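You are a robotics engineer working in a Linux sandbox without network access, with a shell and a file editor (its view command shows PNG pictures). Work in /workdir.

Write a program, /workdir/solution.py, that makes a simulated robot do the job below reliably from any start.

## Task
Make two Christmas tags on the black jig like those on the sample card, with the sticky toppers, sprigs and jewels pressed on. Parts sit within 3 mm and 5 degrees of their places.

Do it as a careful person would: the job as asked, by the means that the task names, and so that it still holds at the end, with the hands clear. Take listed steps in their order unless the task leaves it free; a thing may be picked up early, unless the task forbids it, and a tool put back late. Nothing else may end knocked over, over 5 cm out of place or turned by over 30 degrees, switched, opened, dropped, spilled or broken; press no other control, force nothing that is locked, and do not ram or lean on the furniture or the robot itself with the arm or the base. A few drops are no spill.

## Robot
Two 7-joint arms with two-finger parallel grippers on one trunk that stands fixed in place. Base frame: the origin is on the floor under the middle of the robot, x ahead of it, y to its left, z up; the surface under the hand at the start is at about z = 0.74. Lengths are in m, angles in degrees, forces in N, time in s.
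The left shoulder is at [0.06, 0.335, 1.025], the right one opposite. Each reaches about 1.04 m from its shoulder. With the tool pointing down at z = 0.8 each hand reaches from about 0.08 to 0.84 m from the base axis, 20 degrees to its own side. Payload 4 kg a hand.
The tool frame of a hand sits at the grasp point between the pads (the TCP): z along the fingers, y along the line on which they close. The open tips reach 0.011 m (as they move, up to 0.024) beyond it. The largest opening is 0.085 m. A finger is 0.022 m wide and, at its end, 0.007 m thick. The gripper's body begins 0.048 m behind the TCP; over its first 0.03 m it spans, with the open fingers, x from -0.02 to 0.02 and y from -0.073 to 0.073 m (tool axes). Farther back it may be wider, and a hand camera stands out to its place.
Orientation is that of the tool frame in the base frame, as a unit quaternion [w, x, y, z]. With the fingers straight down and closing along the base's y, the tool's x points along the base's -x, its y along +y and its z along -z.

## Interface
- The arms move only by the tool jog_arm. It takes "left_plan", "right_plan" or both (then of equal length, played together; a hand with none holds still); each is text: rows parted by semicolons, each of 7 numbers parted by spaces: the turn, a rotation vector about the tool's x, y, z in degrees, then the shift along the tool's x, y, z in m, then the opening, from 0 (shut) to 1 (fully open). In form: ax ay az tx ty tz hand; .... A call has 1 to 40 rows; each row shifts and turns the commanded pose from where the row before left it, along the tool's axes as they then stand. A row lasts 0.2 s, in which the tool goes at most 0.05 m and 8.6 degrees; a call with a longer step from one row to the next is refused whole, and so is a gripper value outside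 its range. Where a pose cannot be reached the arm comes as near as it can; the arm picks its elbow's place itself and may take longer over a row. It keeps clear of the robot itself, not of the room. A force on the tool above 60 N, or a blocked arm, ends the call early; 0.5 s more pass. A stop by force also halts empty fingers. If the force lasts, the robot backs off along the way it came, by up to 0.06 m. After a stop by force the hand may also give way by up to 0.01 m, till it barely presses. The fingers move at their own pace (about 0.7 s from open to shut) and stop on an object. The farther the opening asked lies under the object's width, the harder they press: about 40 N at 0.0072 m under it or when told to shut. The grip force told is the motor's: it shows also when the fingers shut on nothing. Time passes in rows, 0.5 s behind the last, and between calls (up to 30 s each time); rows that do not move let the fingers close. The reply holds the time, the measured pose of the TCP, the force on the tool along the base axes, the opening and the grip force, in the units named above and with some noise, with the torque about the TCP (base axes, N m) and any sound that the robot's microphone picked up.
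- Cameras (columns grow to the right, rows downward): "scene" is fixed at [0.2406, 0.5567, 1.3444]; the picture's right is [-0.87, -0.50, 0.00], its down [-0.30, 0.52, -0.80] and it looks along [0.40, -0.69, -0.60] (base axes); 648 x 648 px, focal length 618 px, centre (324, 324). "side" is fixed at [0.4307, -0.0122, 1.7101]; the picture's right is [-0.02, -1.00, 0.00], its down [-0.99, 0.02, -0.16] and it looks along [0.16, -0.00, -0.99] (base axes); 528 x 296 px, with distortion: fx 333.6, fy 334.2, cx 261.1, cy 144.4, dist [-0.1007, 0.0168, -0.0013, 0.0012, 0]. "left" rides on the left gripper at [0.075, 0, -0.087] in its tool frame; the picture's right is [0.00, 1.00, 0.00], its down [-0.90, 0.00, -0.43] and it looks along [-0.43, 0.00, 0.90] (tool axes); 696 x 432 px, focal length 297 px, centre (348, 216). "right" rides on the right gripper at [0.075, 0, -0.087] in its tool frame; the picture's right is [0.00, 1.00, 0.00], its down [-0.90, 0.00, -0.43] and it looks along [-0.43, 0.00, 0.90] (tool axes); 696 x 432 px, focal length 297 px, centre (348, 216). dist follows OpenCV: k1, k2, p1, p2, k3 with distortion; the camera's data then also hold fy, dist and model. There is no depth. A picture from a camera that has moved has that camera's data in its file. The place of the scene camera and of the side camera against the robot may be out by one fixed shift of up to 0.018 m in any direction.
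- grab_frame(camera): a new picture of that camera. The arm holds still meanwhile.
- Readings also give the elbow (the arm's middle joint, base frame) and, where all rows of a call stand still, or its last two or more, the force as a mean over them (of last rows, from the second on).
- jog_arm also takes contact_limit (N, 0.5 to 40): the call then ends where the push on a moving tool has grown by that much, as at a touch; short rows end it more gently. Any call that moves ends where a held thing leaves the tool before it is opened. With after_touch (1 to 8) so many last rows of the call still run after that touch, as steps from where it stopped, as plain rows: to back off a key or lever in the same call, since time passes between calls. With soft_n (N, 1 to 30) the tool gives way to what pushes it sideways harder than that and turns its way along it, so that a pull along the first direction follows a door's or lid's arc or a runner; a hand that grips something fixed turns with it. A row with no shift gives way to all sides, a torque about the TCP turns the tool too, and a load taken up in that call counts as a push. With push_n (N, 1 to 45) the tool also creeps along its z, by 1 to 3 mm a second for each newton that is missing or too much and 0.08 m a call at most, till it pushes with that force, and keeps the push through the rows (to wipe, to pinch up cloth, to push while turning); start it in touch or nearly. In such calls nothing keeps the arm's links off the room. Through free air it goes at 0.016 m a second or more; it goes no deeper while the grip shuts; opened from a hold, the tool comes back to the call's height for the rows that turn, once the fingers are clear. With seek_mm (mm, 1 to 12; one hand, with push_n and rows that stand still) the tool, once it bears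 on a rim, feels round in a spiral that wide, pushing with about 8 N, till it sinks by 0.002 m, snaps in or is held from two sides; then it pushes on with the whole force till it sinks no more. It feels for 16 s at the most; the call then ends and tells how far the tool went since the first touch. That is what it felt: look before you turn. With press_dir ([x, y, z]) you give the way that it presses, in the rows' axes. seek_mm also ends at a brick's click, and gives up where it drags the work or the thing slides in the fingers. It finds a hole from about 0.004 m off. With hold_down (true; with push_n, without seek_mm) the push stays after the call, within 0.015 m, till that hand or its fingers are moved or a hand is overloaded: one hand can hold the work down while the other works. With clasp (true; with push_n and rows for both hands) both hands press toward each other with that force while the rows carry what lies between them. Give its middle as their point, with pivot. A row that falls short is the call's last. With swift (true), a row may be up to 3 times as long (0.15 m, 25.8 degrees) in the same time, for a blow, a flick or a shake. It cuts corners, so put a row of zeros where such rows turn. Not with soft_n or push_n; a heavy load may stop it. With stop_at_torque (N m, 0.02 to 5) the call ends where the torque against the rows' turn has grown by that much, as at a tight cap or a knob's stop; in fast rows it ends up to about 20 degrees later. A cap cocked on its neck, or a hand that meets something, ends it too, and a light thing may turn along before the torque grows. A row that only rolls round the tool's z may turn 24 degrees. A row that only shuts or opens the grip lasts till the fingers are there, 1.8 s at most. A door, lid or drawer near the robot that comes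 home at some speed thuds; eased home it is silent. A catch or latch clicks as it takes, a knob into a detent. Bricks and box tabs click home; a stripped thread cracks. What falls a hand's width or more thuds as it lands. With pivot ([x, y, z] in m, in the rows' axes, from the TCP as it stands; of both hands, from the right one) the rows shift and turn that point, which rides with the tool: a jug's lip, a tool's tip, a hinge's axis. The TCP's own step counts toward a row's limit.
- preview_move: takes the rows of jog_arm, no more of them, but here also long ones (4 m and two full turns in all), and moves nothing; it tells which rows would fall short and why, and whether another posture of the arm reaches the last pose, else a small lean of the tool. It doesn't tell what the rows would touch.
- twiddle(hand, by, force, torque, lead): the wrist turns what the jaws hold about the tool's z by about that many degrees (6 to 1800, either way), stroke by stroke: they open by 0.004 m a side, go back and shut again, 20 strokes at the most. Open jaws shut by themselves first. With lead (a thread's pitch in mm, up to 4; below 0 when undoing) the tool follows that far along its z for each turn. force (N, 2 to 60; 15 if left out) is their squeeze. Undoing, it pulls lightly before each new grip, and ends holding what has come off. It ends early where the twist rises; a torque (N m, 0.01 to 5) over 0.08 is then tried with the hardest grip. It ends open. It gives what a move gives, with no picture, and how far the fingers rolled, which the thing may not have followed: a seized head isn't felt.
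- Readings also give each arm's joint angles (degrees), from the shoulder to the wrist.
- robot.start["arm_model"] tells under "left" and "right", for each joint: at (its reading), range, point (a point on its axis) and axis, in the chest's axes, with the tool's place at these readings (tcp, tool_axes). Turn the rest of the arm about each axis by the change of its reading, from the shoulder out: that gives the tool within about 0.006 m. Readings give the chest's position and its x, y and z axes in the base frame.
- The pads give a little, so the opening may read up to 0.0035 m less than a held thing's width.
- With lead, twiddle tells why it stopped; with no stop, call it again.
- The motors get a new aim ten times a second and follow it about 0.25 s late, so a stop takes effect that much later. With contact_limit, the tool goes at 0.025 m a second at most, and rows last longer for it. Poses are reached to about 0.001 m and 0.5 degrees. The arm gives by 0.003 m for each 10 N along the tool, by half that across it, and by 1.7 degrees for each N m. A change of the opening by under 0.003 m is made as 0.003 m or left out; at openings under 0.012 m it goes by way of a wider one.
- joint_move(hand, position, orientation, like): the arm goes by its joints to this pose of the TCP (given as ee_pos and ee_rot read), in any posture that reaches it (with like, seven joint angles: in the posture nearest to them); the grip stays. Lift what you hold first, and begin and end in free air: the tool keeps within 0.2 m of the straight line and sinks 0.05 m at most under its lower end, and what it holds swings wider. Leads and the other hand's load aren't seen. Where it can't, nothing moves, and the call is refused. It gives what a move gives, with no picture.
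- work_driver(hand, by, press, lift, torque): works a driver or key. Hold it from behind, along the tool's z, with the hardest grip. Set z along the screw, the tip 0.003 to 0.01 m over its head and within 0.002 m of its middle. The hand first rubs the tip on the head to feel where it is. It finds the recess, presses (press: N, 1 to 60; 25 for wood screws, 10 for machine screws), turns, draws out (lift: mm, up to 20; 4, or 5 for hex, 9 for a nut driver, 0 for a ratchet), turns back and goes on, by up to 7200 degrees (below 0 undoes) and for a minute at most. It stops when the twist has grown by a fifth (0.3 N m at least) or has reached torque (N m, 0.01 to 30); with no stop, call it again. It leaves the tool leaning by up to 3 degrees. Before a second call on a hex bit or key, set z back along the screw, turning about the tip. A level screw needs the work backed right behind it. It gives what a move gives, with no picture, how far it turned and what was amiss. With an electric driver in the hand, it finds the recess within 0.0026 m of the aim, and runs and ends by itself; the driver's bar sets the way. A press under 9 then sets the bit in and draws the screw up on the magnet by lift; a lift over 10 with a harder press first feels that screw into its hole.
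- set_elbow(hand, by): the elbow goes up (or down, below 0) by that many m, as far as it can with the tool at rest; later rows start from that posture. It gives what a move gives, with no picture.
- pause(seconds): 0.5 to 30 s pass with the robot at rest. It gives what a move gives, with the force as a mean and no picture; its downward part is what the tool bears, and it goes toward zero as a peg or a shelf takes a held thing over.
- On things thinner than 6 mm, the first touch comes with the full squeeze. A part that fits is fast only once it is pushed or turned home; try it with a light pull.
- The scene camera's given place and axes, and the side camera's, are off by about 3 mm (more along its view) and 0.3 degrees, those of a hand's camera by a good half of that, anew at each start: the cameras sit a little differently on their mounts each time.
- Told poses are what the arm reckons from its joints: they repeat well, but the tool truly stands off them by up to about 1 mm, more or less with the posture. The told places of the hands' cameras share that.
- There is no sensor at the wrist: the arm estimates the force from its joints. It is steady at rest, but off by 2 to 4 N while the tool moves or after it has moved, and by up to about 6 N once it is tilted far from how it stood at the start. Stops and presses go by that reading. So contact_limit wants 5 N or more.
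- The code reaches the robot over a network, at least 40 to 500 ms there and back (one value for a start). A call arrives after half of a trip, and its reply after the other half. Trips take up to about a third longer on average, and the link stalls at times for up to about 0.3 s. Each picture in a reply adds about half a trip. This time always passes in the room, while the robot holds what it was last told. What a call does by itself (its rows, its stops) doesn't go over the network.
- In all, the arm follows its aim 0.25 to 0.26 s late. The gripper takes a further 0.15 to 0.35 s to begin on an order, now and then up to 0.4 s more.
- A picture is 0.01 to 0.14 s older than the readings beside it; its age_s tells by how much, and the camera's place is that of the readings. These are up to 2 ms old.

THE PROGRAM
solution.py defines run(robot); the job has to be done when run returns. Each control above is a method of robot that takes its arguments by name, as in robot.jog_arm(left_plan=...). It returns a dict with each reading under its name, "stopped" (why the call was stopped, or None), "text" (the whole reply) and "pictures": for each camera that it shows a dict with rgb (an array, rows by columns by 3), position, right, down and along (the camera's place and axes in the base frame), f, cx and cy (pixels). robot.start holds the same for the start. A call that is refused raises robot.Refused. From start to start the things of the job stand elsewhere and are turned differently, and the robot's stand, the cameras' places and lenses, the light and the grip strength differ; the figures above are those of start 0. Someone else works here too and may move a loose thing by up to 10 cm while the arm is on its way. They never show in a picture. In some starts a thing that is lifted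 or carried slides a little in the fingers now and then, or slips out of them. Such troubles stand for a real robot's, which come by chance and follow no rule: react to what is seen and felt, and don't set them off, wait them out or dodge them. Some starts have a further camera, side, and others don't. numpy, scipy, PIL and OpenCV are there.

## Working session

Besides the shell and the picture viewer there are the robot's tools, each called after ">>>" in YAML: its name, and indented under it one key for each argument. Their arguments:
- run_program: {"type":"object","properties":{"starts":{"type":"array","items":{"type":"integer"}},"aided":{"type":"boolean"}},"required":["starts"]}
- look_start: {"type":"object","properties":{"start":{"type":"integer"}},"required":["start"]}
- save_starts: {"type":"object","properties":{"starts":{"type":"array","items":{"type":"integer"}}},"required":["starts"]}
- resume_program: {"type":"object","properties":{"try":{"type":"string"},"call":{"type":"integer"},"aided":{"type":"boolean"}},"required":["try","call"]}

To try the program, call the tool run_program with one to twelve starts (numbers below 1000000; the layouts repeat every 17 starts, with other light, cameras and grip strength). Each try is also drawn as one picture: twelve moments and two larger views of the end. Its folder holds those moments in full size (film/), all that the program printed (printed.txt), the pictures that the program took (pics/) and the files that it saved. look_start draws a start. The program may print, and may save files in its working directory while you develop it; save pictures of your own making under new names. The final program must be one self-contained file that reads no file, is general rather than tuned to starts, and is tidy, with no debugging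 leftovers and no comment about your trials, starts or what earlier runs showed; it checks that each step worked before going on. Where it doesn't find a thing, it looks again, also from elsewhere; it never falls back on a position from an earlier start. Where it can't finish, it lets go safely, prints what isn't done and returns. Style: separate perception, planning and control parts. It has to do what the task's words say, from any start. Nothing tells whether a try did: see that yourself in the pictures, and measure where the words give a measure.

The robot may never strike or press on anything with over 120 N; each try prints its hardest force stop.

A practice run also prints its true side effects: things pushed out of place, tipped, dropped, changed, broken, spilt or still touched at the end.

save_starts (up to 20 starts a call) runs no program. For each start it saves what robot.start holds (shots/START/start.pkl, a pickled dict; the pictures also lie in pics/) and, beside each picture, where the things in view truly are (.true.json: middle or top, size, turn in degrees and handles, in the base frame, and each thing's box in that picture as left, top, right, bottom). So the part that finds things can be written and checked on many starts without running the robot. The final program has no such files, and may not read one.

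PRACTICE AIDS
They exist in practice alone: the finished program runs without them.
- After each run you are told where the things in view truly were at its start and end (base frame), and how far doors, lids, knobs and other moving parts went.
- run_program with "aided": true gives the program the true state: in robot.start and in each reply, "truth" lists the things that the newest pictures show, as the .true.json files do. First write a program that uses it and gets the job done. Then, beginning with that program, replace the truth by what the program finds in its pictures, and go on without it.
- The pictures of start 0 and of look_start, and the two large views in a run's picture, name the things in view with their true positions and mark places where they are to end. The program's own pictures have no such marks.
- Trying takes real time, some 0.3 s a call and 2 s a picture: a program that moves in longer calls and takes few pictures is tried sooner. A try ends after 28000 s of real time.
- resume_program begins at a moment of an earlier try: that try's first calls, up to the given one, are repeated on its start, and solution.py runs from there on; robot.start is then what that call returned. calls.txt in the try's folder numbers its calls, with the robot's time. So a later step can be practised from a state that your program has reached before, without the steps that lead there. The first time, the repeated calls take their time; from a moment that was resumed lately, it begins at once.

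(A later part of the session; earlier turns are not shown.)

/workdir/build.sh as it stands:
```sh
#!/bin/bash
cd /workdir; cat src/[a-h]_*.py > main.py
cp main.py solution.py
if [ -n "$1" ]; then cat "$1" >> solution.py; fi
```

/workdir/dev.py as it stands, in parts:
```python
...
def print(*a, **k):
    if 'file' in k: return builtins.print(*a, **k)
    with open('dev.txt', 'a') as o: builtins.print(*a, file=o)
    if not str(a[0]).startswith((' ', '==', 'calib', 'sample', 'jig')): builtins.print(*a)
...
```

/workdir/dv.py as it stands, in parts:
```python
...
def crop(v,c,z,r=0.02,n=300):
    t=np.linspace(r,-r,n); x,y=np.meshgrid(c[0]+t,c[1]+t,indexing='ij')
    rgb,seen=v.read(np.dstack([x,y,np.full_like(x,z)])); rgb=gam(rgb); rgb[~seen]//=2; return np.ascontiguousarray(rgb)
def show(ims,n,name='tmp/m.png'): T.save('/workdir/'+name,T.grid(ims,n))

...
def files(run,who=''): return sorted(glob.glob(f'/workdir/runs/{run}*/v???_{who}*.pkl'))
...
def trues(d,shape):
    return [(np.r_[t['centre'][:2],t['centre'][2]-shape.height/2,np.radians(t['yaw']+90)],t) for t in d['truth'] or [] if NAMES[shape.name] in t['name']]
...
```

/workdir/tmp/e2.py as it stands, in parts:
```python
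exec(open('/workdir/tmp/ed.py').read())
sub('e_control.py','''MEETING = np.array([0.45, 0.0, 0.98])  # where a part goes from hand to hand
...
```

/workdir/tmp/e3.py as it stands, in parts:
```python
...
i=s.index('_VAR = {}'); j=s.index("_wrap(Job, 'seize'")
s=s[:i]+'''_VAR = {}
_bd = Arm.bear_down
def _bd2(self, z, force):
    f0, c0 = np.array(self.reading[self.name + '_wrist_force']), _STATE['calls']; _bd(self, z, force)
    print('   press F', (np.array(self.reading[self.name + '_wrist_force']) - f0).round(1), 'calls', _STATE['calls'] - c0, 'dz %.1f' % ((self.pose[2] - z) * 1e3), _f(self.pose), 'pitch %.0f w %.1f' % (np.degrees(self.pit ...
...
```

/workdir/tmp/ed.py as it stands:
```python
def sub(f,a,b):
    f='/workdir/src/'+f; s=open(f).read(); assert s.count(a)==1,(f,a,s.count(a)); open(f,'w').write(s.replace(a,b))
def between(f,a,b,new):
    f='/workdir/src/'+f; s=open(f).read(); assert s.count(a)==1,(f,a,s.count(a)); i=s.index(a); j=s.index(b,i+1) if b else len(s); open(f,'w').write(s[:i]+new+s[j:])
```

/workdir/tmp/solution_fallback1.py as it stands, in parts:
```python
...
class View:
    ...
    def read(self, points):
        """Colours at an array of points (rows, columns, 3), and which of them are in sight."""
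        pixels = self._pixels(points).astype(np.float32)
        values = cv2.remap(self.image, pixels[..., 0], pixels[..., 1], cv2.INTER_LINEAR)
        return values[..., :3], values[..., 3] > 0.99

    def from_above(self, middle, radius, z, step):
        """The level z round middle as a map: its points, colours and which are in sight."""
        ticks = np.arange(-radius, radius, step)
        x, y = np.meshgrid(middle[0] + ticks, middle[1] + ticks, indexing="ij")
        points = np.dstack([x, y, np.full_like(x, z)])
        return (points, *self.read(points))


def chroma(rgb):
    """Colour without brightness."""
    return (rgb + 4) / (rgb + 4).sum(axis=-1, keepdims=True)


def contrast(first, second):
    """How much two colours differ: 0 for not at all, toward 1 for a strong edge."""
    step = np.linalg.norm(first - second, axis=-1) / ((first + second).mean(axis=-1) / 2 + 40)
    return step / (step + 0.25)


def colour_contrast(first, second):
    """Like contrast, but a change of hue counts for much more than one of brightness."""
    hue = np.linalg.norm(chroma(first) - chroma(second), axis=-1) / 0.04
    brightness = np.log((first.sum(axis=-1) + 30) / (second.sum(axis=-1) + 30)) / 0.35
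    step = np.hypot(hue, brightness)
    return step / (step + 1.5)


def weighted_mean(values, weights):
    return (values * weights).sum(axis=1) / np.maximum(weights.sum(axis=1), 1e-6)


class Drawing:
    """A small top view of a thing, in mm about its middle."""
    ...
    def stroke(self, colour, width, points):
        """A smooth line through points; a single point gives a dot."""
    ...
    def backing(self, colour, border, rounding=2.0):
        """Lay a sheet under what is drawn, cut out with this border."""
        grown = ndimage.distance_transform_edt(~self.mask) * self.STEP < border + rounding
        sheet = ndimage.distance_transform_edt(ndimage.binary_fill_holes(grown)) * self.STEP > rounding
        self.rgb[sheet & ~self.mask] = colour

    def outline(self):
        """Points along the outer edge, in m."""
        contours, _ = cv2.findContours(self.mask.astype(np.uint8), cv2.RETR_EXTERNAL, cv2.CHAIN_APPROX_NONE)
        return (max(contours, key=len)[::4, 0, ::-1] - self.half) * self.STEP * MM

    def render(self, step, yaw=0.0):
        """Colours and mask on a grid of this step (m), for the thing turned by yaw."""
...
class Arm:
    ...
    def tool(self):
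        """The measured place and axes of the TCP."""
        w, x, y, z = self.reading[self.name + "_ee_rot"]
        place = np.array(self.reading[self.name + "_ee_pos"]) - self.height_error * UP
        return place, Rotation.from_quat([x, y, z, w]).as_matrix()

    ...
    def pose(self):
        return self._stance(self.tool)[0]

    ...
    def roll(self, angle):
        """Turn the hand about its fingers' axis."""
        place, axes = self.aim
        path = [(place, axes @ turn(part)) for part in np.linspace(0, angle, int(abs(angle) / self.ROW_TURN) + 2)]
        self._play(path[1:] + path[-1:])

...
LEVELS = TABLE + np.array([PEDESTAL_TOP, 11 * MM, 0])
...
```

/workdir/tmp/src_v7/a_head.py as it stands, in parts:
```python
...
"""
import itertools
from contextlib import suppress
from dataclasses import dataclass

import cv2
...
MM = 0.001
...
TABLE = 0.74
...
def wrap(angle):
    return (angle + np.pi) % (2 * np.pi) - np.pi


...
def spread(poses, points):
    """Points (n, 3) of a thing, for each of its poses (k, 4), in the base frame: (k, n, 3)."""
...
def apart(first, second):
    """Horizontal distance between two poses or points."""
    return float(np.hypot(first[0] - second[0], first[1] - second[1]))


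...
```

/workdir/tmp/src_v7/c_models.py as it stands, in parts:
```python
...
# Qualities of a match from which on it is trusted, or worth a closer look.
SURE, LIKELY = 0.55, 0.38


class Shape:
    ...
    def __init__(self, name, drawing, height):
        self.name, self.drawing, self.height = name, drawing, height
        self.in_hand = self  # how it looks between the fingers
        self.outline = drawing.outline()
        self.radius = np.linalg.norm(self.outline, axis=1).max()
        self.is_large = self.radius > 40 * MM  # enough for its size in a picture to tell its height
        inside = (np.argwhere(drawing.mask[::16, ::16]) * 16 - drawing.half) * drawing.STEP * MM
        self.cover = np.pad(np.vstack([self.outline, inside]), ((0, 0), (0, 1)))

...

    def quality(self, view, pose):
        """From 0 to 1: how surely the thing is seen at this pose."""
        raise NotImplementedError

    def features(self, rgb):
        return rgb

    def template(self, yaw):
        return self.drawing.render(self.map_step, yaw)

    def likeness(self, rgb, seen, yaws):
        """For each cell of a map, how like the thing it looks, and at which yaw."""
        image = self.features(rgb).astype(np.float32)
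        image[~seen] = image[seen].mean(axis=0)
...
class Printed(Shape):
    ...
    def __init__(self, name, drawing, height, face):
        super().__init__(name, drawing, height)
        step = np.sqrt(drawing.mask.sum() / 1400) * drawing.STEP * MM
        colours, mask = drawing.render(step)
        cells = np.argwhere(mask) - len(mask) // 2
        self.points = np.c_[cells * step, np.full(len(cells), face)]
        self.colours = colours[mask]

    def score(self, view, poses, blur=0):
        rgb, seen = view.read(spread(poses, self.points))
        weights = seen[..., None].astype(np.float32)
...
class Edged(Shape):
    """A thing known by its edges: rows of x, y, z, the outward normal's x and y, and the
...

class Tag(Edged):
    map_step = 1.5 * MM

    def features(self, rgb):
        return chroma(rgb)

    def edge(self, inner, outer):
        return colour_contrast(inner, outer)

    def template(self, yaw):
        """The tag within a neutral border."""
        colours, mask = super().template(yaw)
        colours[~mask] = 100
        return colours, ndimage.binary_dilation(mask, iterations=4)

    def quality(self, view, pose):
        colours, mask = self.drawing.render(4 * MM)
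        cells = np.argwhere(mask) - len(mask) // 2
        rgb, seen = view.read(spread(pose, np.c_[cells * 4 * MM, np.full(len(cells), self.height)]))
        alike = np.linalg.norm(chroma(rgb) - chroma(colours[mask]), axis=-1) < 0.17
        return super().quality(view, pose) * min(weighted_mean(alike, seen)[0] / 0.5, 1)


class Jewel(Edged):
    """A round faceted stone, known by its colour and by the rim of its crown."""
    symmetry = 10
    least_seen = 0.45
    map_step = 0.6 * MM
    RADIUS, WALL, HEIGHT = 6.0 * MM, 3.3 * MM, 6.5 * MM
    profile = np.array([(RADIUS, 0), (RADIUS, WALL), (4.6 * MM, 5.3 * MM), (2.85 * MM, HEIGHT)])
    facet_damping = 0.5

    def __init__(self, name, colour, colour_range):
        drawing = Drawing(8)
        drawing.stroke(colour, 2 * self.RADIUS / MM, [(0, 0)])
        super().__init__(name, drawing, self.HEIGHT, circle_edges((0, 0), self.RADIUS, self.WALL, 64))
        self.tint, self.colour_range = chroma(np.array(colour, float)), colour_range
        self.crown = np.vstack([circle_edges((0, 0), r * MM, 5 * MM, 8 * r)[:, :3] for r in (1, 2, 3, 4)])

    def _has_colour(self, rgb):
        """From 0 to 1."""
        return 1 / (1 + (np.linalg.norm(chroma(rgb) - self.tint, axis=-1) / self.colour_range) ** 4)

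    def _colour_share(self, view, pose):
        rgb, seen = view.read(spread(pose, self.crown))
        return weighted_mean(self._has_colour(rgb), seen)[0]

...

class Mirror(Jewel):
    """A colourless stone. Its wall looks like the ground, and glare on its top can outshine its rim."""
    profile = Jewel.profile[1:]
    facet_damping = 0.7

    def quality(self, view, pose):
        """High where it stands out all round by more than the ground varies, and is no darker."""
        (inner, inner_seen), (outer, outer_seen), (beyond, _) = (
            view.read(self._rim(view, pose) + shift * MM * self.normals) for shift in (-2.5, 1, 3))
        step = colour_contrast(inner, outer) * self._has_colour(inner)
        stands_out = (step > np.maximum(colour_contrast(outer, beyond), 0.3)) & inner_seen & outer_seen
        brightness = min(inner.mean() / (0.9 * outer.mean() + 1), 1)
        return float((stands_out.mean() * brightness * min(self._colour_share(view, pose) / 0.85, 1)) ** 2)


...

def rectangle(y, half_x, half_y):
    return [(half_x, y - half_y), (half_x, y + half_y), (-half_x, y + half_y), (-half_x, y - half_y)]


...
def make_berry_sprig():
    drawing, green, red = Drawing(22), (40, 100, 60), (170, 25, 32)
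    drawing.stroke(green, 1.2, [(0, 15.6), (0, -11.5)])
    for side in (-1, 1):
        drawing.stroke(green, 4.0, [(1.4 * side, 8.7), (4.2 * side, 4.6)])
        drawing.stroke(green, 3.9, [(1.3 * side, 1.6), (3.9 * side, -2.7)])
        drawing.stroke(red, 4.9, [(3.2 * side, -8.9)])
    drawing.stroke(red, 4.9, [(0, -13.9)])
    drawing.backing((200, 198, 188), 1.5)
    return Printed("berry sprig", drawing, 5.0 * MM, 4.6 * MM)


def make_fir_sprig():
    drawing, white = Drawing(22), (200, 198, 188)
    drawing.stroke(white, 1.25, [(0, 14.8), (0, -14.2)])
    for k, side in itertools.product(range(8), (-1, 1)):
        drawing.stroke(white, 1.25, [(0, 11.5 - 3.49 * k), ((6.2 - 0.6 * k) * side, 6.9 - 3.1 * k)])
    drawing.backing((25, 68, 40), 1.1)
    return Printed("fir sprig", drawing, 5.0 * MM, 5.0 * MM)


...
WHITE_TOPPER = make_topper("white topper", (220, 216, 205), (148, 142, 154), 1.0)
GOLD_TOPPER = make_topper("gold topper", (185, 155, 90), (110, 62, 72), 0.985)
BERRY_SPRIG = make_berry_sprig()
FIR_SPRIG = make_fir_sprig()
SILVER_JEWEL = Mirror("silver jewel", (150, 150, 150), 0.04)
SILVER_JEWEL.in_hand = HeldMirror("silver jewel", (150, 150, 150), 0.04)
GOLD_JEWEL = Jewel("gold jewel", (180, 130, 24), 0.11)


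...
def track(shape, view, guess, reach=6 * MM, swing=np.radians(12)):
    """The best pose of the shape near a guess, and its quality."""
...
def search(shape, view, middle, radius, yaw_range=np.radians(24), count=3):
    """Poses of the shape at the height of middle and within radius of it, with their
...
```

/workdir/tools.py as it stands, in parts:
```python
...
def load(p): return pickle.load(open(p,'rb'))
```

```bash
cd /workdir && cat tmp/ed.py && cat > tmp/e70.py <<'E'
exec(open('/workdir/tmp/ed.py').read())
sub('src/a_head.py', 'import itertools\nfrom contextlib import suppress\nfrom dataclasses import dataclass\n', 'import copy\nimport itertools\nfrom contextlib import suppress\nfrom dataclasses import dataclass, replace\n')
sub('src/c_models.py', '''        self.in_hand = self  # how it looks between the fingers
''', '''        self.in_hand = self  # how it looks between the fingers
        self.back = None     # how it looks face down, turned over about its y
''')
sub('src/c_models.py', '''    def features(self, rgb):
        return rgb

    def template(self, yaw):
        return self.drawing.render(self.map_step, yaw)
''', '''    def shows_this_side(self, views, pose):
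        """Whether close views bear out this side of a thing whose two sides are alike from afar."""
        return True

    def features(self, rgb):
        return rgb

    def template(self, yaw):
        return self.drawing.render(self.map_step, yaw)
''')
sub('src/c_models.py', '''        self.colours = colours[mask]

''', '''        self.colours = colours[mask]
        self.back = Blank(name, drawing.mask[::-1], height)

''')
sub('src/c_models.py', '''class Tag(Edged):
    map_step = 1.5 * MM

    def features(self, rgb):
        return chroma(rgb)

    def edge(self, inner, outer):
        return colour_contrast(inner, outer)

    def template(self, yaw):
        """The tag within a neutral border."""
        colours, mask = super().template(yaw)
        colours[~mask] = 100
        return colours, ndimage.binary_dilation(mask, iterations=4)

    def quality(self, view, pose):
        colours, mask = self.drawing.render(4 * MM)
        cells = np.argwhere(mask) - len(mask) // 2
        rgb, seen = view.read(spread(pose, np.c_[cells * 4 * MM, np.full(len(cells), self.height)]))
        alike = np.linalg.norm(chroma(rgb) - chroma(colours[mask]), axis=-1) < 0.17
        return super().quality(view, pose) * min(weighted_mean(alike, seen)[0] / 0.5, 1)
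''', '''class Cutout(Edged):
    """A thing known by how its outline stands out from the ground."""

    def template(self, yaw):
        """The thing within a neutral border."""
        colours, mask = super().template(yaw)
        colours[~mask] = 100
        return colours, ndimage.binary_dilation(mask, iterations=4)


class Tag(Cutout):
    map_step = 1.5 * MM

    def features(self, rgb):
        return chroma(rgb)

    def edge(self, inner, outer):
        return colour_contrast(inner, outer)

    def quality(self, view, pose):
        colours, mask = self.drawing.render(4 * MM)
        cells = np.argwhere(mask) - len(mask) // 2
        rgb, seen = view.read(spread(pose, np.c_[cells * 4 * MM, np.full(len(cells), self.height)]))
        alike = np.linalg.norm(chroma(rgb) - chroma(colours[mask]), axis=-1) < 0.17
        return super().quality(view, pose) * min(weighted_mean(alike, seen)[0] / 0.5, 1)


class Blank(Cutout):
    """The plain white back of a topper or sprig."""
    map_step = 1 * MM

    def __init__(self, name, mask, height):
        drawing = Drawing(len(mask) // 2 * Drawing.STEP)
        drawing.rgb[mask] = PAPER_WHITE
        super().__init__(name, drawing, height, outline_edges(drawing.outline()[::3], height))
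        cells = np.argwhere(ndimage.binary_erosion(mask, iterations=12)[::12, ::12]) * 12 - drawing.half
        self.face = np.c_[cells * drawing.STEP * MM, np.full(len(cells), height)]

    def features(self, rgb):
        return rgb.min(axis=-1, keepdims=True)

    def edge(self, inner, outer):
        return contrast(inner, outer) * (inner.min(axis=-1) > outer.min(axis=-1))

    def quality(self, view, pose):
        rgb, seen = view.read(spread(pose, self.face))
        white = np.median(rgb.mean(axis=-1)) * chroma(np.array(PAPER_WHITE, float)) * 3
        return super().quality(view, pose) * weighted_mean(colour_contrast(rgb, white) < 0.35, seen)[0]
''')
sub('src/c_models.py', '''SURE, LIKELY = 0.55, 0.38
''', '''SURE, LIKELY = 0.55, 0.38
PAPER_WHITE = (200, 198, 188)
''')
sub('src/c_models.py', '''    facet_damping = 0.5

''', '''    facet_damping = 0.5
    faceted = True

''')
sub('src/c_models.py', '''for r in (1, 2, 3, 4)])

''', '''for r in (1, 2, 3, 4)])
        self.back = copy.copy(self)
        self.back.profile, self.back.faceted = self.profile[:1] * 0 + np.array([(self.RADIUS, self.HEIGHT)]), False

''')
sub('src/c_models.py', '''    def quality(self, view, pose):
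        return super().quality(view, pose) * min(self._colour_share(view, pose) / 0.5, 1)
''', '''    def quality(self, view, pose):
        return super().quality(view, pose) * min(self._colour_share(view, pose) / 0.5, 1)

    def shows_this_side(self, views, pose):
        """Over the facets, the brightness varies every way. The flat back mirrors an edge at the most."""
        variations = []
        for view in views:
            points, rgb, seen = view.from_above(pose, self.RADIUS, pose[2] + 5.5 * MM, 0.5 * MM)
            slopes = np.dstack(np.gradient(ndimage.gaussian_filter(np.log(rgb.sum(axis=-1) + 30), 0.7)))
            slopes = slopes[np.linalg.norm(points[..., :2] - pose[:2], axis=-1) < 0.7 * self.RADIUS]
            variations.append(np.linalg.svd(slopes)[1][-1] / np.sqrt(len(slopes)))
        return (min(variations) > 0.016) == self.faceted
''')
sub('src/c_models.py', '''def rectangle(y, half_x''', '''def outline_edges(outline, z):
    """Edge samples at the points of an outline."""
    along = np.roll(outline, -1, axis=0) - np.roll(outline, 1, axis=0)
    normals = along[:, ::-1] * [1, -1] / np.linalg.norm(along, axis=1, keepdims=True)
    normals *= np.sign((normals * outline).sum())
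    return np.c_[outline, np.full(len(outline), z), normals, np.zeros(len(outline))]


def rectangle(y, half_x''')
sub('src/c_models.py', '''self.profile[:1] * 0 + np.array([(self.RADIUS, self.HEIGHT)])''', '''np.array([(self.RADIUS, self.HEIGHT)])''')
sub('src/c_models.py', '''    drawing.backing((200, 198, 188), 1.5)''', '''    drawing.backing(PAPER_WHITE, 1.5)''')
sub('src/c_models.py', '''    drawing, white = Drawing(22), (200, 198, 188)
    drawing.stroke(white, 1.25, [(0, 14.8), (0, -14.2)])''', '''    drawing = Drawing(22)
    drawing.stroke(PAPER_WHITE, 1.25, [(0, 14.8), (0, -14.2)])''')
sub('src/c_models.py', '''        drawing.stroke(white, 1.25, [(0, 11.5''', '''        drawing.stroke(PAPER_WHITE, 1.25, [(0, 11.5''')
E
./py tmp/e70.py; ./build.sh; cat > tmp/b4.py <<'E'
from dv import *
import time
ims=[]
for n in range(7,17):
    v=view('063',n)
    out=[]
    for sh in (GOLD_TOPPER,WHITE_TOPPER,BERRY_SPRIG,FIR_SPRIG,GOLD_JEWEL,SILVER_JEWEL):
        t0=time.time()
        ts=[t for p,t in trues(v.d,sh) if t['tilt']>170]
        f=search(sh.back,v,np.r_[.43,-.02,TABLE,0],.1,np.pi,8)
        s=[]
        for p,q in f[:4]:
            own=ts and apart(p,ts[0]['centre'])<.004
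            s.append('%s%.2f'%('*' if own else '',q)+('(%.1f,%d)'%(apart(p,ts[0]['centre'])*1e3,np.degrees(wrap(p[3]-np.radians(ts[0]['yaw']))))  if own else ''))
            if own and n in(9,10,11):
                im=crop(v,p,p[2]+sh.height,.034,260); o=spread(p,np.c_[sh.back.outline,np.zeros(len(sh.back.outline))])[0]
                for x,y,_ in o[::2]: cv2.circle(im,(int(130-(y-p[1])/.034*130),int(130-(x-p[0])/.034*130)),0,(255,0,0))
                ims.append(im)
        out.append(sh.name[:7]+' '+' '.join(s))
    print(n,' | '.join(out))
show(ims,6)
E
./py tmp/b4.py
```

```text
def sub(f,a,b):
    f='/workdir/src/'+f; s=open(f).read(); assert s.count(a)==1,(f,a,s.count(a)); open(f,'w').write(s.replace(a,b))
def between(f,a,b,new):
    f='/workdir/src/'+f; s=open(f).read(); assert s.count(a)==1,(f,a,s.count(a)); i=s.index(a); j=s.index(b,i+1) if b else len(s); open(f,'w').write(s[:i]+new+s[j:])Traceback (most recent call last):
  File "/workdir/tmp/e70.py", line 2, in <module>
    sub('src/a_head.py', 'import itertools\nfrom contextlib import suppress\nfrom dataclasses import dataclass\n', 'import copy\nimport itertools\nfrom contextlib import suppress\nfrom dataclasses import dataclass, replace\n')
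    ~~~^^^^^^^^^^^^^^^^^^^^^^^^^^^^^^^^^^^^^^^^^^^^^^^^^^^^^^^^^^^^^^^^^^^^^^^^^^^^^^^^^^^^^^^^^^^^^^^^^^^^^^^^^^^^^^^^^^^^^^^^^^^^^^^^^^^^^^^^^^^^^^^^^^^^^^^^^^^^^^^^^^^^^^^^^^^^^^^^^^^^^^^^^^^^^^^^^^^^^^^^^^^^^^^^^^^^^^^^^^^
  File "<string>", line 2, in sub
FileNotFoundError: [Errno 2] No such file or directory: '/workdir/src/src/a_head.py'
Traceback (most recent call last):
  File "/workdir/tmp/b4.py", line 10, in <module>
    f=search(sh.back,v,np.r_[.43,-.02,TABLE,0],.1,np.pi,8)
             ^^^^^^^
AttributeError: 'Printed' object has no attribute 'back'
```

View /workdir/tmp/m.png

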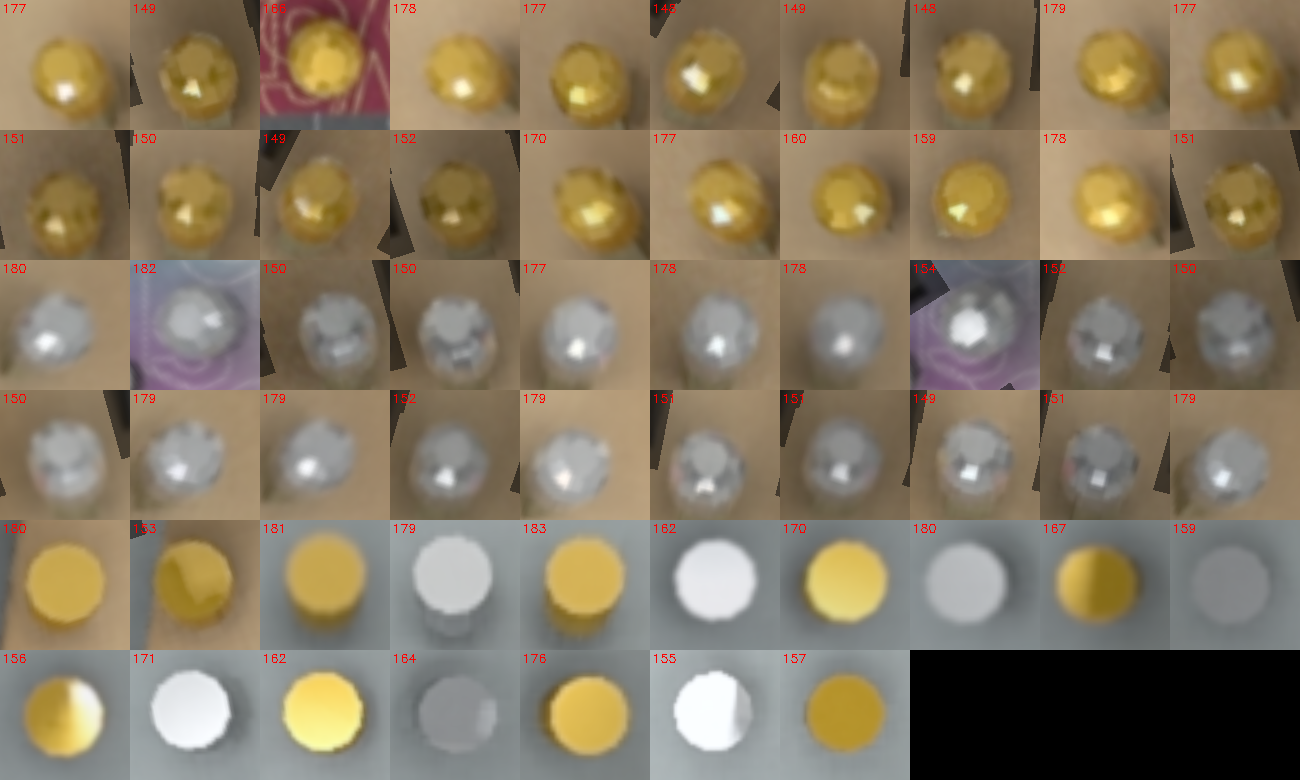

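```bash
cd /workdir && sed -i "s#sub('src/#sub('#" tmp/e70.py && ./py tmp/e70.py && ./build.sh && ./py tmp/b4.py
```

```text
7 gold to 1.00 *0.99(0.8,90) 0.05 0.00 | white t *1.00(0.1,89) 0.99 0.05 0.00 | berry s *1.00(0.7,90) 0.85 0.58 0.49 | fir spr *1.00(0.4,90) 0.74 0.72 0.71 | gold je *0.55(1.0,-161) | silver  0.47 0.30 0.28 *0.23(0.8,-22)
8 gold to 1.00 *1.00(0.4,90) 0.08 0.01 | white t 1.00 *1.00(0.4,89) 0.04 0.01 | berry s *1.00(0.7,90) 0.91 0.49 0.47 | fir spr *1.00(0.4,90) 0.80 0.72 0.69 | gold je  | silver  0.49 0.30 0.28 *0.18(0.2,-22)
9 gold to 0.99 *0.98(0.3,91) 0.01 0.01 | white t *0.99(0.2,89) 0.99 0.06 0.01 | berry s *0.98(0.6,90) 0.78 0.42 0.42 | fir spr *1.00(0.2,90) 0.69 0.62 0.61 | gold je *0.41(1.1,-161) | silver  *1.00(0.6,-22) 0.49 0.32 0.30
10 gold to 1.00 *0.98(0.6,91) 0.04 0.02 | white t *1.00(0.3,89) 0.99 0.03 0.02 | berry s *1.00(0.4,90) 0.70 0.47 0.40 | fir spr *1.00(0.4,90) 0.70 0.69 0.57 | gold je *0.61(0.9,-161) | silver  *1.00(0.4,-22) 0.49 0.33 0.28
11 gold to 1.00 0.11 0.05 0.01 | white t *1.00(0.6,89) 0.10 0.03 0.01 | berry s *1.00(0.6,89) 0.45 0.43 0.42 | fir spr 0.63 0.62 0.53 0.47 | gold je *0.50(0.6,-161) | silver  0.48 0.21 0.19 0.13
12 gold to 1.00 *1.00(0.4,90) 0.14 0.03 | white t 1.00 *1.00(0.2,89) 0.13 0.02 | berry s *1.00(0.3,90) 0.84 0.75 0.46 | fir spr *1.00(0.3,90) 0.76 0.71 0.68 | gold je *0.86(0.2,-161) | silver  *0.85(0.3,-22) 0.49 0.32 0.30
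13 gold to 1.00 *1.00(1.2,90) 0.08 0.02 | white t 1.00 *1.00(0.7,89) 0.07 0.02 | berry s *1.00(0.4,90) 0.93 0.47 0.30 | fir spr *1.00(0.5,90) 0.80 0.69 0.65 | gold je *0.53(1.9,-161) | silver  *1.00(0.8,-22) 0.49 0.33 0.32
14 gold to 1.00 *0.99(0.9,90) 0.04 0.02 | white t 1.00 *1.00(0.2,89) 0.04 0.02 | berry s *1.00(0.4,89) 0.77 0.51 0.48 | fir spr *1.00(0.4,90) 0.70 0.63 0.59 | gold je *0.23(0.8,-161) | silver  *1.00(0.4,-22) 0.49 0.30 0.30
15 gold to 1.00 *1.00(0.3,90) 0.13 0.10 | white t *1.00(0.1,89) 1.00 0.13 0.09 | berry s *1.00(0.5,89) 0.81 0.37 0.36 | fir spr *1.00(0.2,89) 0.66 0.53 0.41 | gold je *0.81(1.3,-161) | silver  0.47 0.35 0.32 0.22
16 gold to *0.99(0.9,90) 0.05 0.03 0.02 | white t 1.00 0.08 0.03 0.01 | berry s 0.81 0.43 0.39 0.38 | fir spr *1.00(0.2,89) 0.59 0.51 0.44 | gold je *0.92(0.5,-161) | silver  *1.00(0.5,-22) 0.49 0.32 0.28
```

```bash
cd /workdir && cat > tmp/e71.py <<'E'
exec(open('/workdir/tmp/ed.py').read())
sub('c_models.py', '''np.array([(self.RADIUS, self.HEIGHT)]), False''', '''self.back_profile, False''')
sub('c_models.py', '''    facet_damping = 0.5
''', '''    back_profile = profile * [1, -1] + [0, HEIGHT]
    facet_damping = 0.5
''')
sub('c_models.py', '''    profile = Jewel.profile[1:]
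''', '''    profile, back_profile = Jewel.profile[1:], Jewel.back_profile[:1]
''')
E
./py tmp/e71.py; ./build.sh; cat > tmp/b5.py <<'E'
from dv import *
up,down=pickle.load(open('tmp/jewel_views.pkl','rb'))
ims=[]
for f,t,dist in down:
    v=view(None,f); sh=(GOLD_JEWEL if 'gold' in t['name'] else SILVER_JEWEL).back
    p0=np.r_[t['centre'][:2],t['foot_top_z'][0],0]
    fo=search(sh,v,p0,.02)
    p,q=fo[0] if fo else (p0,-1)
    rgb,_=v.read(spread(p0,sh.crown))
    print(f[5:],t['name'][:4],'q %.2f err %.1f edge %.2f col %.2f'%(q,apart(p,p0)*1e3,Edged.quality(sh,v,p),sh._colour_share(v,p)),sh.shows_this_side([v],p),np.median(rgb[0],0).round(), chroma(np.median(rgb[0],0)).round(3))
print(GOLD_JEWEL.tint)
E
./py tmp/b5.py
cat > tmp/b6.py <<'E'
from dv import *
import random,time
random.seed(0)
fs=random.sample([f for f in files('054','sightings')],14)
for f in fs:
    v=view(None,f); out=[]
    for sh in (GOLD_TOPPER,BERRY_SPRIG,FIR_SPRIG):
        t0=time.time()
        fo=[i for z in LEVELS for i in search(sh.back,v,np.r_[v.tool[0][:2],z,0],.2,np.pi,8)]
        fo.sort(key=lambda i:-i[1])
        out.append(' '.join('%.2f(%d,%d)'%(q,*p[:2]*1e3) for p,q in fo[:2])+' %.0fs'%(time.time()-t0))
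    print(f[-28:],' | '.join(out))
E
./py tmp/b6.py
```

```text
054_start17/v069_approach.pkl gold q 0.81 err 0.4 edge 0.81 col 0.84 True [183. 142.  48.] [0.485 0.379 0.136]
054_start17/v070_approach.pkl gold q 0.62 err 0.7 edge 0.62 col 0.92 False [144. 109.  30.] [0.5   0.383 0.117]
063_start17/v005_down.pkl gold q 0.33 err 1.6 edge 0.33 col 0.79 True [178. 139.  49.] [0.482 0.378 0.14 ]
063_start17/v006_down.pkl silv q 1.00 err 0.4 edge 0.00 col 1.00 True [181. 183. 183.] [0.33  0.335 0.335]
063_start17/v006_down.pkl gold q 0.39 err 1.3 edge 0.39 col 0.78 True [198. 154.  55.] [0.481 0.378 0.141]
063_start17/v009_backs.pkl silv q 1.00 err 0.6 edge 0.20 col 1.00 True [222. 223. 228.] [0.33  0.331 0.339]
063_start17/v009_backs.pkl gold q 0.31 err 0.7 edge 0.36 col 0.43 True [216. 185.  74.] [0.452 0.387 0.161]
063_start17/v010_backs.pkl silv q 1.00 err 0.5 edge 0.02 col 1.00 True [159. 163. 165.] [0.327 0.334 0.339]
063_start17/v010_backs.pkl gold q 0.50 err 2.3 edge 0.50 col 0.90 True [103.  76.  13.] [0.526 0.393 0.081]
063_start17/v011_backs.pkl silv q 0.09 err 0.4 edge 0.00 col 1.00 True [ 98. 101. 103.] [0.326 0.334 0.34 ]
063_start17/v011_backs.pkl gold q 0.50 err 0.6 edge 0.50 col 0.57 False [196. 155.  45.] [0.49  0.389 0.12 ]
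063_start17/v014_backs.pkl silv q 1.00 err 0.4 edge 0.42 col 1.00 True [232. 237. 241.] [0.327 0.333 0.339]
063_start17/v014_backs.pkl gold q 0.20 err 0.6 edge 0.31 col 0.32 True [250. 227.  97.] [0.433 0.395 0.173]
063_start17/v015_backs.pkl silv q 0.12 err 0.1 edge 0.00 col 0.99 True [109. 112. 114.] [0.325 0.334 0.341]
063_start17/v015_backs.pkl gold q 0.41 err 0.4 edge 0.41 col 0.90 True [208. 163.  51.] [0.49  0.384 0.126]
063_start17/v016_backs.pkl silv q 1.00 err 0.5 edge 0.00 col 1.00 True [250. 255. 260.] [0.327 0.333 0.34 ]
063_start17/v016_backs.pkl gold q 0.56 err 0.9 edge 0.56 col 1.00 True [157. 117.  21.] [0.525 0.394 0.081]
[0.53179191 0.38728324 0.08092486]
4_start20/v013_sightings.pkl 0.22(615,-303) 0.21(646,-86) 9s | 0.17(625,-311) 0.15(594,-99) 8s | 0.32(616,-335) 0.12(618,-258) 8s
4_start26/v061_sightings.pkl 0.19(539,-146) 0.19(588,-136) 9s | 0.19(526,-319) 0.12(564,-353) 7s | 0.08(584,-291) 0.02(536,-138) 8s
4_start20/v037_sightings.pkl 0.47(580,212) 0.42(576,216) 9s | 0.00(627,202) 0.00(732,342) 8s | 0.71(553,233) 0.66(559,229) 8s
4_start17/v043_sightings.pkl 0.47(570,165) 0.41(572,161) 9s | 0.18(604,234) 0.16(605,228) 7s | 0.71(550,185) 0.69(555,179) 8s
4_start18/v037_sightings.pkl 0.48(541,209) 0.43(534,212) 9s | 0.51(730,174) 0.48(726,172) 8s | 0.73(728,172) 0.69(511,231) 8s
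4_start21/v049_sightings.pkl 0.31(504,-216) 0.29(499,-215) 9s | 0.26(533,-223) 0.23(529,-222) 8s | 0.67(683,-198) 0.30(533,-221) 8s
4_start21/v031_sightings.pkl 0.47(523,59) 0.45(525,56) 9s | 0.26(567,-24) 0.06(604,124) 8s | 0.74(499,78) 0.71(505,74) 8s
4_start20/v025_sightings.pkl 0.23(619,-291) 0.21(693,-331) 8s | 0.21(688,-320) 0.21(689,-332) 8s | 0.36(689,-330) 0.12(615,-272) 8s
4_start18/v074_sightings.pkl 0.09(651,286) 0.09(772,263) 9s | 0.55(828,99) 0.54(825,100) 8s | 0.66(825,100) 0.66(734,99) 8s
4_start21/v025_sightings.pkl 0.29(504,-217) 0.24(498,-214) 8s | 0.24(532,-223) 0.23(533,-410) 8s | 0.67(682,-198) 0.29(535,-224) 8s
4_start19/v058_sightings.pkl 0.16(535,-334) 0.14(531,-341) 9s | 0.25(573,-190) 0.23(571,-190) 8s | 0.00(597,-271) 0.00(657,-270) 8s
4_start22/v043_sightings.pkl 0.47(440,196) 0.44(436,197) 8s | 0.44(410,213) 0.31(521,283) 8s | 0.76(415,211) 0.73(633,99) 8s
4_start17/v171_sightings.pkl 0.49(741,17) 0.49(734,21) 10s | 0.62(673,42) 0.54(676,40) 8s | 0.64(553,28) 0.61(775,51) 8s
4_start21/v043_sightings.pkl 0.46(525,56) 0.44(523,57) 9s | 0.00(563,45) 0.00(682,198) 8s | 0.73(499,78) 0.67(505,74) 8s
```

```bash
cd /workdir && cat > tmp/e72.py <<'E'
exec(open('/workdir/tmp/ed.py').read())
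sub('a_head.py','import copy\n','')
sub('c_models.py', '''        self.back = copy.copy(self)
        self.back.profile, self.back.faceted = self.back_profile, False
''', '')
sub('c_models.py', '''    back_profile = profile * [1, -1] + [0, HEIGHT]
''','')
sub('c_models.py', '''    profile, back_profile = Jewel.profile[1:], Jewel.back_profile[:1]
''', '''    profile = Jewel.profile[1:]
''')
sub('c_models.py','''class Mirror(Jewel):
''','''class JewelBack(Jewel):
    """The flat, shiny back of a stone."""
    profile = np.array([(Jewel.RADIUS, Jewel.HEIGHT)])
    facet_damping = 0.0
    faceted = False


class Mirror(Jewel):
''')
sub('c_models.py','''GOLD_JEWEL = Jewel("gold jewel", (180, 130, 24), 0.11)
''','''SILVER_JEWEL.back = JewelBack("silver jewel", (150, 150, 150), 0.04)
GOLD_JEWEL = Jewel("gold jewel", (180, 130, 24), 0.11)
GOLD_JEWEL.back = JewelBack("gold jewel", (190, 147, 42), 0.1)
''')
sub('c_models.py','''        return super().quality(view, pose) * weighted_mean(colour_contrast(rgb, white) < 0.35, seen)[0]
''','''        return (super().quality(view, pose) * weighted_mean(colour_contrast(rgb, white) < 0.35, seen)[0]) ** 3
''')
E
./py tmp/e72.py; ./build.sh; ./py tmp/b5.py; sed -i 's/for sh in (GOLD_TOPPER,BERRY_SPRIG,FIR_SPRIG)/for sh in (GOLD_JEWEL,SILVER_JEWEL)/' tmp/b6.py; ./py tmp/b6.py
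```

```text
054_start17/v069_approach.pkl gold q 1.00 err 1.7 edge 1.00 col 0.99 True [183. 142.  48.] [0.485 0.379 0.136]
054_start17/v070_approach.pkl gold q 0.95 err 1.0 edge 0.95 col 0.98 False [144. 109.  30.] [0.5   0.383 0.117]
063_start17/v005_down.pkl gold q 0.84 err 1.1 edge 0.84 col 0.98 False [178. 139.  49.] [0.482 0.378 0.14 ]
063_start17/v006_down.pkl silv q 1.00 err 0.4 edge 1.00 col 1.00 True [181. 183. 183.] [0.33  0.335 0.335]
063_start17/v006_down.pkl gold q 0.92 err 1.5 edge 0.92 col 0.97 False [198. 154.  55.] [0.481 0.378 0.141]
063_start17/v009_backs.pkl silv q 1.00 err 0.5 edge 1.00 col 1.00 True [222. 223. 228.] [0.33  0.331 0.339]
063_start17/v009_backs.pkl gold q 0.86 err 1.0 edge 0.86 col 0.77 True [216. 185.  74.] [0.452 0.387 0.161]
063_start17/v010_backs.pkl silv q 1.00 err 0.5 edge 1.00 col 1.00 True [159. 163. 165.] [0.327 0.334 0.339]
063_start17/v010_backs.pkl gold q 0.84 err 0.4 edge 0.84 col 0.93 True [103.  76.  13.] [0.526 0.393 0.081]
063_start17/v011_backs.pkl silv q 0.83 err 0.4 edge 0.83 col 1.00 True [ 98. 101. 103.] [0.326 0.334 0.34 ]
063_start17/v011_backs.pkl gold q 0.58 err 0.4 edge 0.58 col 0.69 False [196. 155.  45.] [0.49  0.389 0.12 ]
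063_start17/v014_backs.pkl silv q 1.00 err 0.4 edge 1.00 col 1.00 True [232. 237. 241.] [0.327 0.333 0.339]
063_start17/v014_backs.pkl gold q 0.67 err 0.9 edge 0.67 col 0.60 True [250. 227.  97.] [0.433 0.395 0.173]
063_start17/v015_backs.pkl silv q 0.81 err 0.1 edge 0.81 col 0.99 True [109. 112. 114.] [0.325 0.334 0.341]
063_start17/v015_backs.pkl gold q 0.95 err 1.3 edge 0.95 col 0.97 True [208. 163.  51.] [0.49  0.384 0.126]
063_start17/v016_backs.pkl silv q 0.91 err 0.5 edge 0.91 col 1.00 True [250. 255. 260.] [0.327 0.333 0.34 ]
063_start17/v016_backs.pkl gold q 1.00 err 0.2 edge 1.00 col 0.95 True [157. 117.  21.] [0.525 0.394 0.081]
[0.53179191 0.38728324 0.08092486]
4_start20/v013_sightings.pkl 1.00(817,-114) 1.00(764,-119) 7s | 0.71(726,-49) 0.69(724,-51) 7s
4_start26/v061_sightings.pkl 1.00(609,-177) 1.00(608,-179) 7s | 0.78(524,-112) 0.75(635,-109) 7s
4_start20/v037_sightings.pkl 0.70(731,404) 0.69(642,405) 6s | 0.98(655,179) 0.73(559,227) 6s
4_start17/v043_sightings.pkl 0.67(623,365) 0.66(668,312) 7s | 1.00(646,120) 1.00(647,121) 7s
4_start18/v037_sightings.pkl 0.69(716,351) 0.67(721,375) 7s | 0.94(762,336) 0.91(758,327) 7s
4_start21/v049_sightings.pkl 1.00(666,-294) 1.00(668,-297) 7s | 0.86(613,-196) 0.83(625,-196) 7s
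4_start21/v031_sightings.pkl 0.70(634,256) 0.67(628,262) 6s | 1.00(595,13) 0.86(705,177) 6s
4_start20/v025_sightings.pkl 1.00(817,-115) 1.00(711,-124) 6s | 0.72(573,-62) 0.70(684,-56) 6s
4_start18/v074_sightings.pkl 0.69(715,351) 0.67(673,416) 7s | 0.67(705,335) 0.64(721,103) 6s
4_start21/v025_sightings.pkl 1.00(665,-295) 1.00(667,-297) 6s | 0.76(512,-197) 0.74(622,-199) 6s
4_start19/v058_sightings.pkl 1.00(639,-222) 1.00(747,-220) 7s | 0.73(769,-154) 0.73(673,-152) 7s
4_start22/v043_sightings.pkl 0.75(560,404) 0.70(644,393) 7s | 0.77(502,310) 0.76(661,336) 7s
4_start17/v171_sightings.pkl 1.00(757,-39) 1.00(607,-47) 6s | 0.81(708,41) 0.81(635,-88) 6s
4_start21/v043_sightings.pkl 0.81(592,255) 0.77(611,255) 6s | 0.95(595,13) 0.89(701,167) 7s
```

```bash
cd /workdir && cat > tmp/e73.py <<'E'
exec(open('/workdir/tmp/ed.py').read())
between('c_models.py','''    def shows_this_side(self, views, pose):
        """Over the facets''','class Mirror(Jewel)','''    def facets(self, view, pose):
        """From 0 to 1: whether the brightness varies every way. On a flat mirror it does so across one edge at most."""
        points, rgb, _ = view.from_above(pose, self.RADIUS, pose[2] + 6 * MM, 0.5 * MM)
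        slopes = np.dstack(np.gradient(ndimage.gaussian_filter(np.log(rgb.sum(axis=-1) + 30), 0.7)))
        slopes = slopes[np.linalg.norm(points[..., :2] - pose[:2], axis=-1) < 4 * MM]
        variation = np.linalg.eigvalsh(slopes.T @ slopes / len(slopes))[0]
        return variation / (variation + 0.018 ** 2)

    def shows_this_side(self, views, pose):
        return min(self.facets(view, pose) for view in views) > 0.5


class JewelBack(Jewel):
    """The flat, shiny back of a stone."""
    profile = np.array([(Jewel.RADIUS, Jewel.HEIGHT - Jewel.WALL), (Jewel.RADIUS, Jewel.HEIGHT)])
    facet_damping = 0.0

    def quality(self, view, pose):
        return super().quality(view, pose) * min(2 - 2 * self.facets(view, pose), 1)

    def shows_this_side(self, views, pose):
        return not super().shows_this_side(views, pose)


''')
sub('c_models.py','''    faceted = True
''','')
E
./py tmp/e73.py; ./build.sh; sed -i 's/sh.shows_this_side(\[v\],p)/"fac %.2f"%sh.facets(v,p)/' tmp/b5.py; ./py tmp/b5.py;  ./py tmp/b6.py; cat > tmp/b7.py <<'E'
from dv import *
up,down=pickle.load(open('tmp/jewel_views.pkl','rb'))
R=[]
for f,t,dist in up:
    v=view(None,f); sh=GOLD_JEWEL if 'gold' in t['name'] else SILVER_JEWEL
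    p0=np.r_[t['centre'][:2],t['foot_top_z'][0],0]
    p,q=track(sh,v,p0,reach=3*MM); pb,qb=track(sh.back,v,p0,reach=3*MM)
    R.append((sh.facets(v,p),qb,sh.facets(v,pb)))
print(np.percentile(R,[0,2,10,50,90,98,100],axis=0).round(2))
E
./py tmp/b7.py
```

```text
054_start17/v069_approach.pkl gold q 1.00 err 0.6 edge 1.00 col 1.00 fac 0.01 [183. 142.  48.] [0.485 0.379 0.136]
054_start17/v070_approach.pkl gold q 0.61 err 0.8 edge 0.81 col 0.98 fac 0.62 [144. 109.  30.] [0.5   0.383 0.117]
063_start17/v005_down.pkl gold q 0.42 err 1.3 edge 0.42 col 0.99 fac 0.01 [178. 139.  49.] [0.482 0.378 0.14 ]
063_start17/v006_down.pkl silv q 0.55 err 2.8 edge 0.55 col 1.00 fac 0.24 [181. 183. 183.] [0.33  0.335 0.335]
063_start17/v006_down.pkl gold q 0.58 err 0.9 edge 0.58 col 0.97 fac 0.02 [198. 154.  55.] [0.481 0.378 0.141]
063_start17/v009_backs.pkl silv q 1.00 err 0.8 edge 1.00 col 1.00 fac 0.00 [222. 223. 228.] [0.33  0.331 0.339]
063_start17/v009_backs.pkl gold q 0.77 err 0.3 edge 0.77 col 0.81 fac 0.00 [216. 185.  74.] [0.452 0.387 0.161]
063_start17/v010_backs.pkl silv q 0.95 err 1.5 edge 0.95 col 1.00 fac 0.01 [159. 163. 165.] [0.327 0.334 0.339]
063_start17/v010_backs.pkl gold q 0.50 err 1.8 edge 0.50 col 0.93 fac 0.17 [103.  76.  13.] [0.526 0.393 0.081]
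063_start17/v011_backs.pkl silv q 0.67 err 0.8 edge 0.67 col 1.00 fac 0.01 [ 98. 101. 103.] [0.326 0.334 0.34 ]
063_start17/v011_backs.pkl gold q 0.58 err 0.4 edge 0.58 col 0.70 fac 0.49 [196. 155.  45.] [0.49  0.389 0.12 ]
063_start17/v014_backs.pkl silv q 1.00 err 1.1 edge 1.00 col 1.00 fac 0.00 [232. 237. 241.] [0.327 0.333 0.339]
063_start17/v014_backs.pkl gold q 0.66 err 0.1 edge 0.66 col 0.65 fac 0.01 [250. 227.  97.] [0.433 0.395 0.173]
063_start17/v015_backs.pkl silv q 0.56 err 0.8 edge 0.56 col 0.99 fac 0.12 [109. 112. 114.] [0.325 0.334 0.341]
063_start17/v015_backs.pkl gold q 0.88 err 0.1 edge 0.88 col 1.00 fac 0.01 [208. 163.  51.] [0.49  0.384 0.126]
063_start17/v016_backs.pkl silv q 0.89 err 0.5 edge 0.89 col 1.00 fac 0.03 [250. 255. 260.] [0.327 0.333 0.34 ]
063_start17/v016_backs.pkl gold q 0.80 err 0.2 edge 0.80 col 0.95 fac 0.01 [157. 117.  21.] [0.525 0.394 0.081]
[0.53179191 0.38728324 0.08092486]
4_start20/v013_sightings.pkl 0.26(775,-123) 0.25(716,-128) 7s | 0.69(829,-51) 0.68(725,-51) 7s
4_start26/v061_sightings.pkl 0.09(609,-177) 0.09(608,-179) 6s | 0.71(780,-101) 0.70(624,-111) 7s
4_start20/v037_sightings.pkl 0.64(714,404) 0.59(720,376) 7s | 0.72(673,112) 0.55(660,417) 6s
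4_start17/v043_sightings.pkl 0.62(663,351) 0.59(665,301) 6s | 1.00(647,122) 0.91(646,120) 6s
4_start18/v037_sightings.pkl 0.66(685,364) 0.62(719,363) 7s | 0.72(521,224) 0.69(513,229) 7s
4_start21/v049_sightings.pkl 0.61(551,-274) 0.54(554,-272) 6s | 0.90(599,-194) 0.88(613,-196) 6s
4_start21/v031_sightings.pkl 0.64(664,255) 0.59(671,227) 6s | 0.62(712,188) 0.55(610,268) 6s
4_start20/v025_sightings.pkl 0.29(715,-128) 0.28(713,-126) 6s | 0.66(573,-62) 0.65(562,-57) 6s
4_start18/v074_sightings.pkl 0.62(721,374) 0.61(713,401) 6s | 0.63(722,103) 0.61(564,353) 6s
4_start21/v025_sightings.pkl 0.52(550,-274) 0.44(553,-273) 6s | 0.74(622,-198) 0.71(635,-199) 6s
4_start19/v058_sightings.pkl 0.58(641,-224) 0.58(642,-225) 6s | 0.71(778,-152) 0.70(769,-153) 6s
4_start22/v043_sightings.pkl 0.62(612,404) 0.62(620,377) 6s | 0.65(623,104) 0.60(625,102) 6s
4_start17/v171_sightings.pkl 0.33(713,-88) 0.29(708,-79) 6s | 0.73(710,40) 0.67(714,37) 6s
4_start21/v043_sightings.pkl 0.59(623,254) 0.59(671,227) 7s | 0.67(771,-45) 0.64(675,-47) 6s
[[0.35 0.   0.37]
 [0.68 0.02 0.7 ]
 [0.76 0.05 0.8 ]
 [0.86 0.12 0.92]
 [0.9  0.25 0.95]
 [0.93 0.39 0.97]
 [0.97 0.42 0.98]]
```

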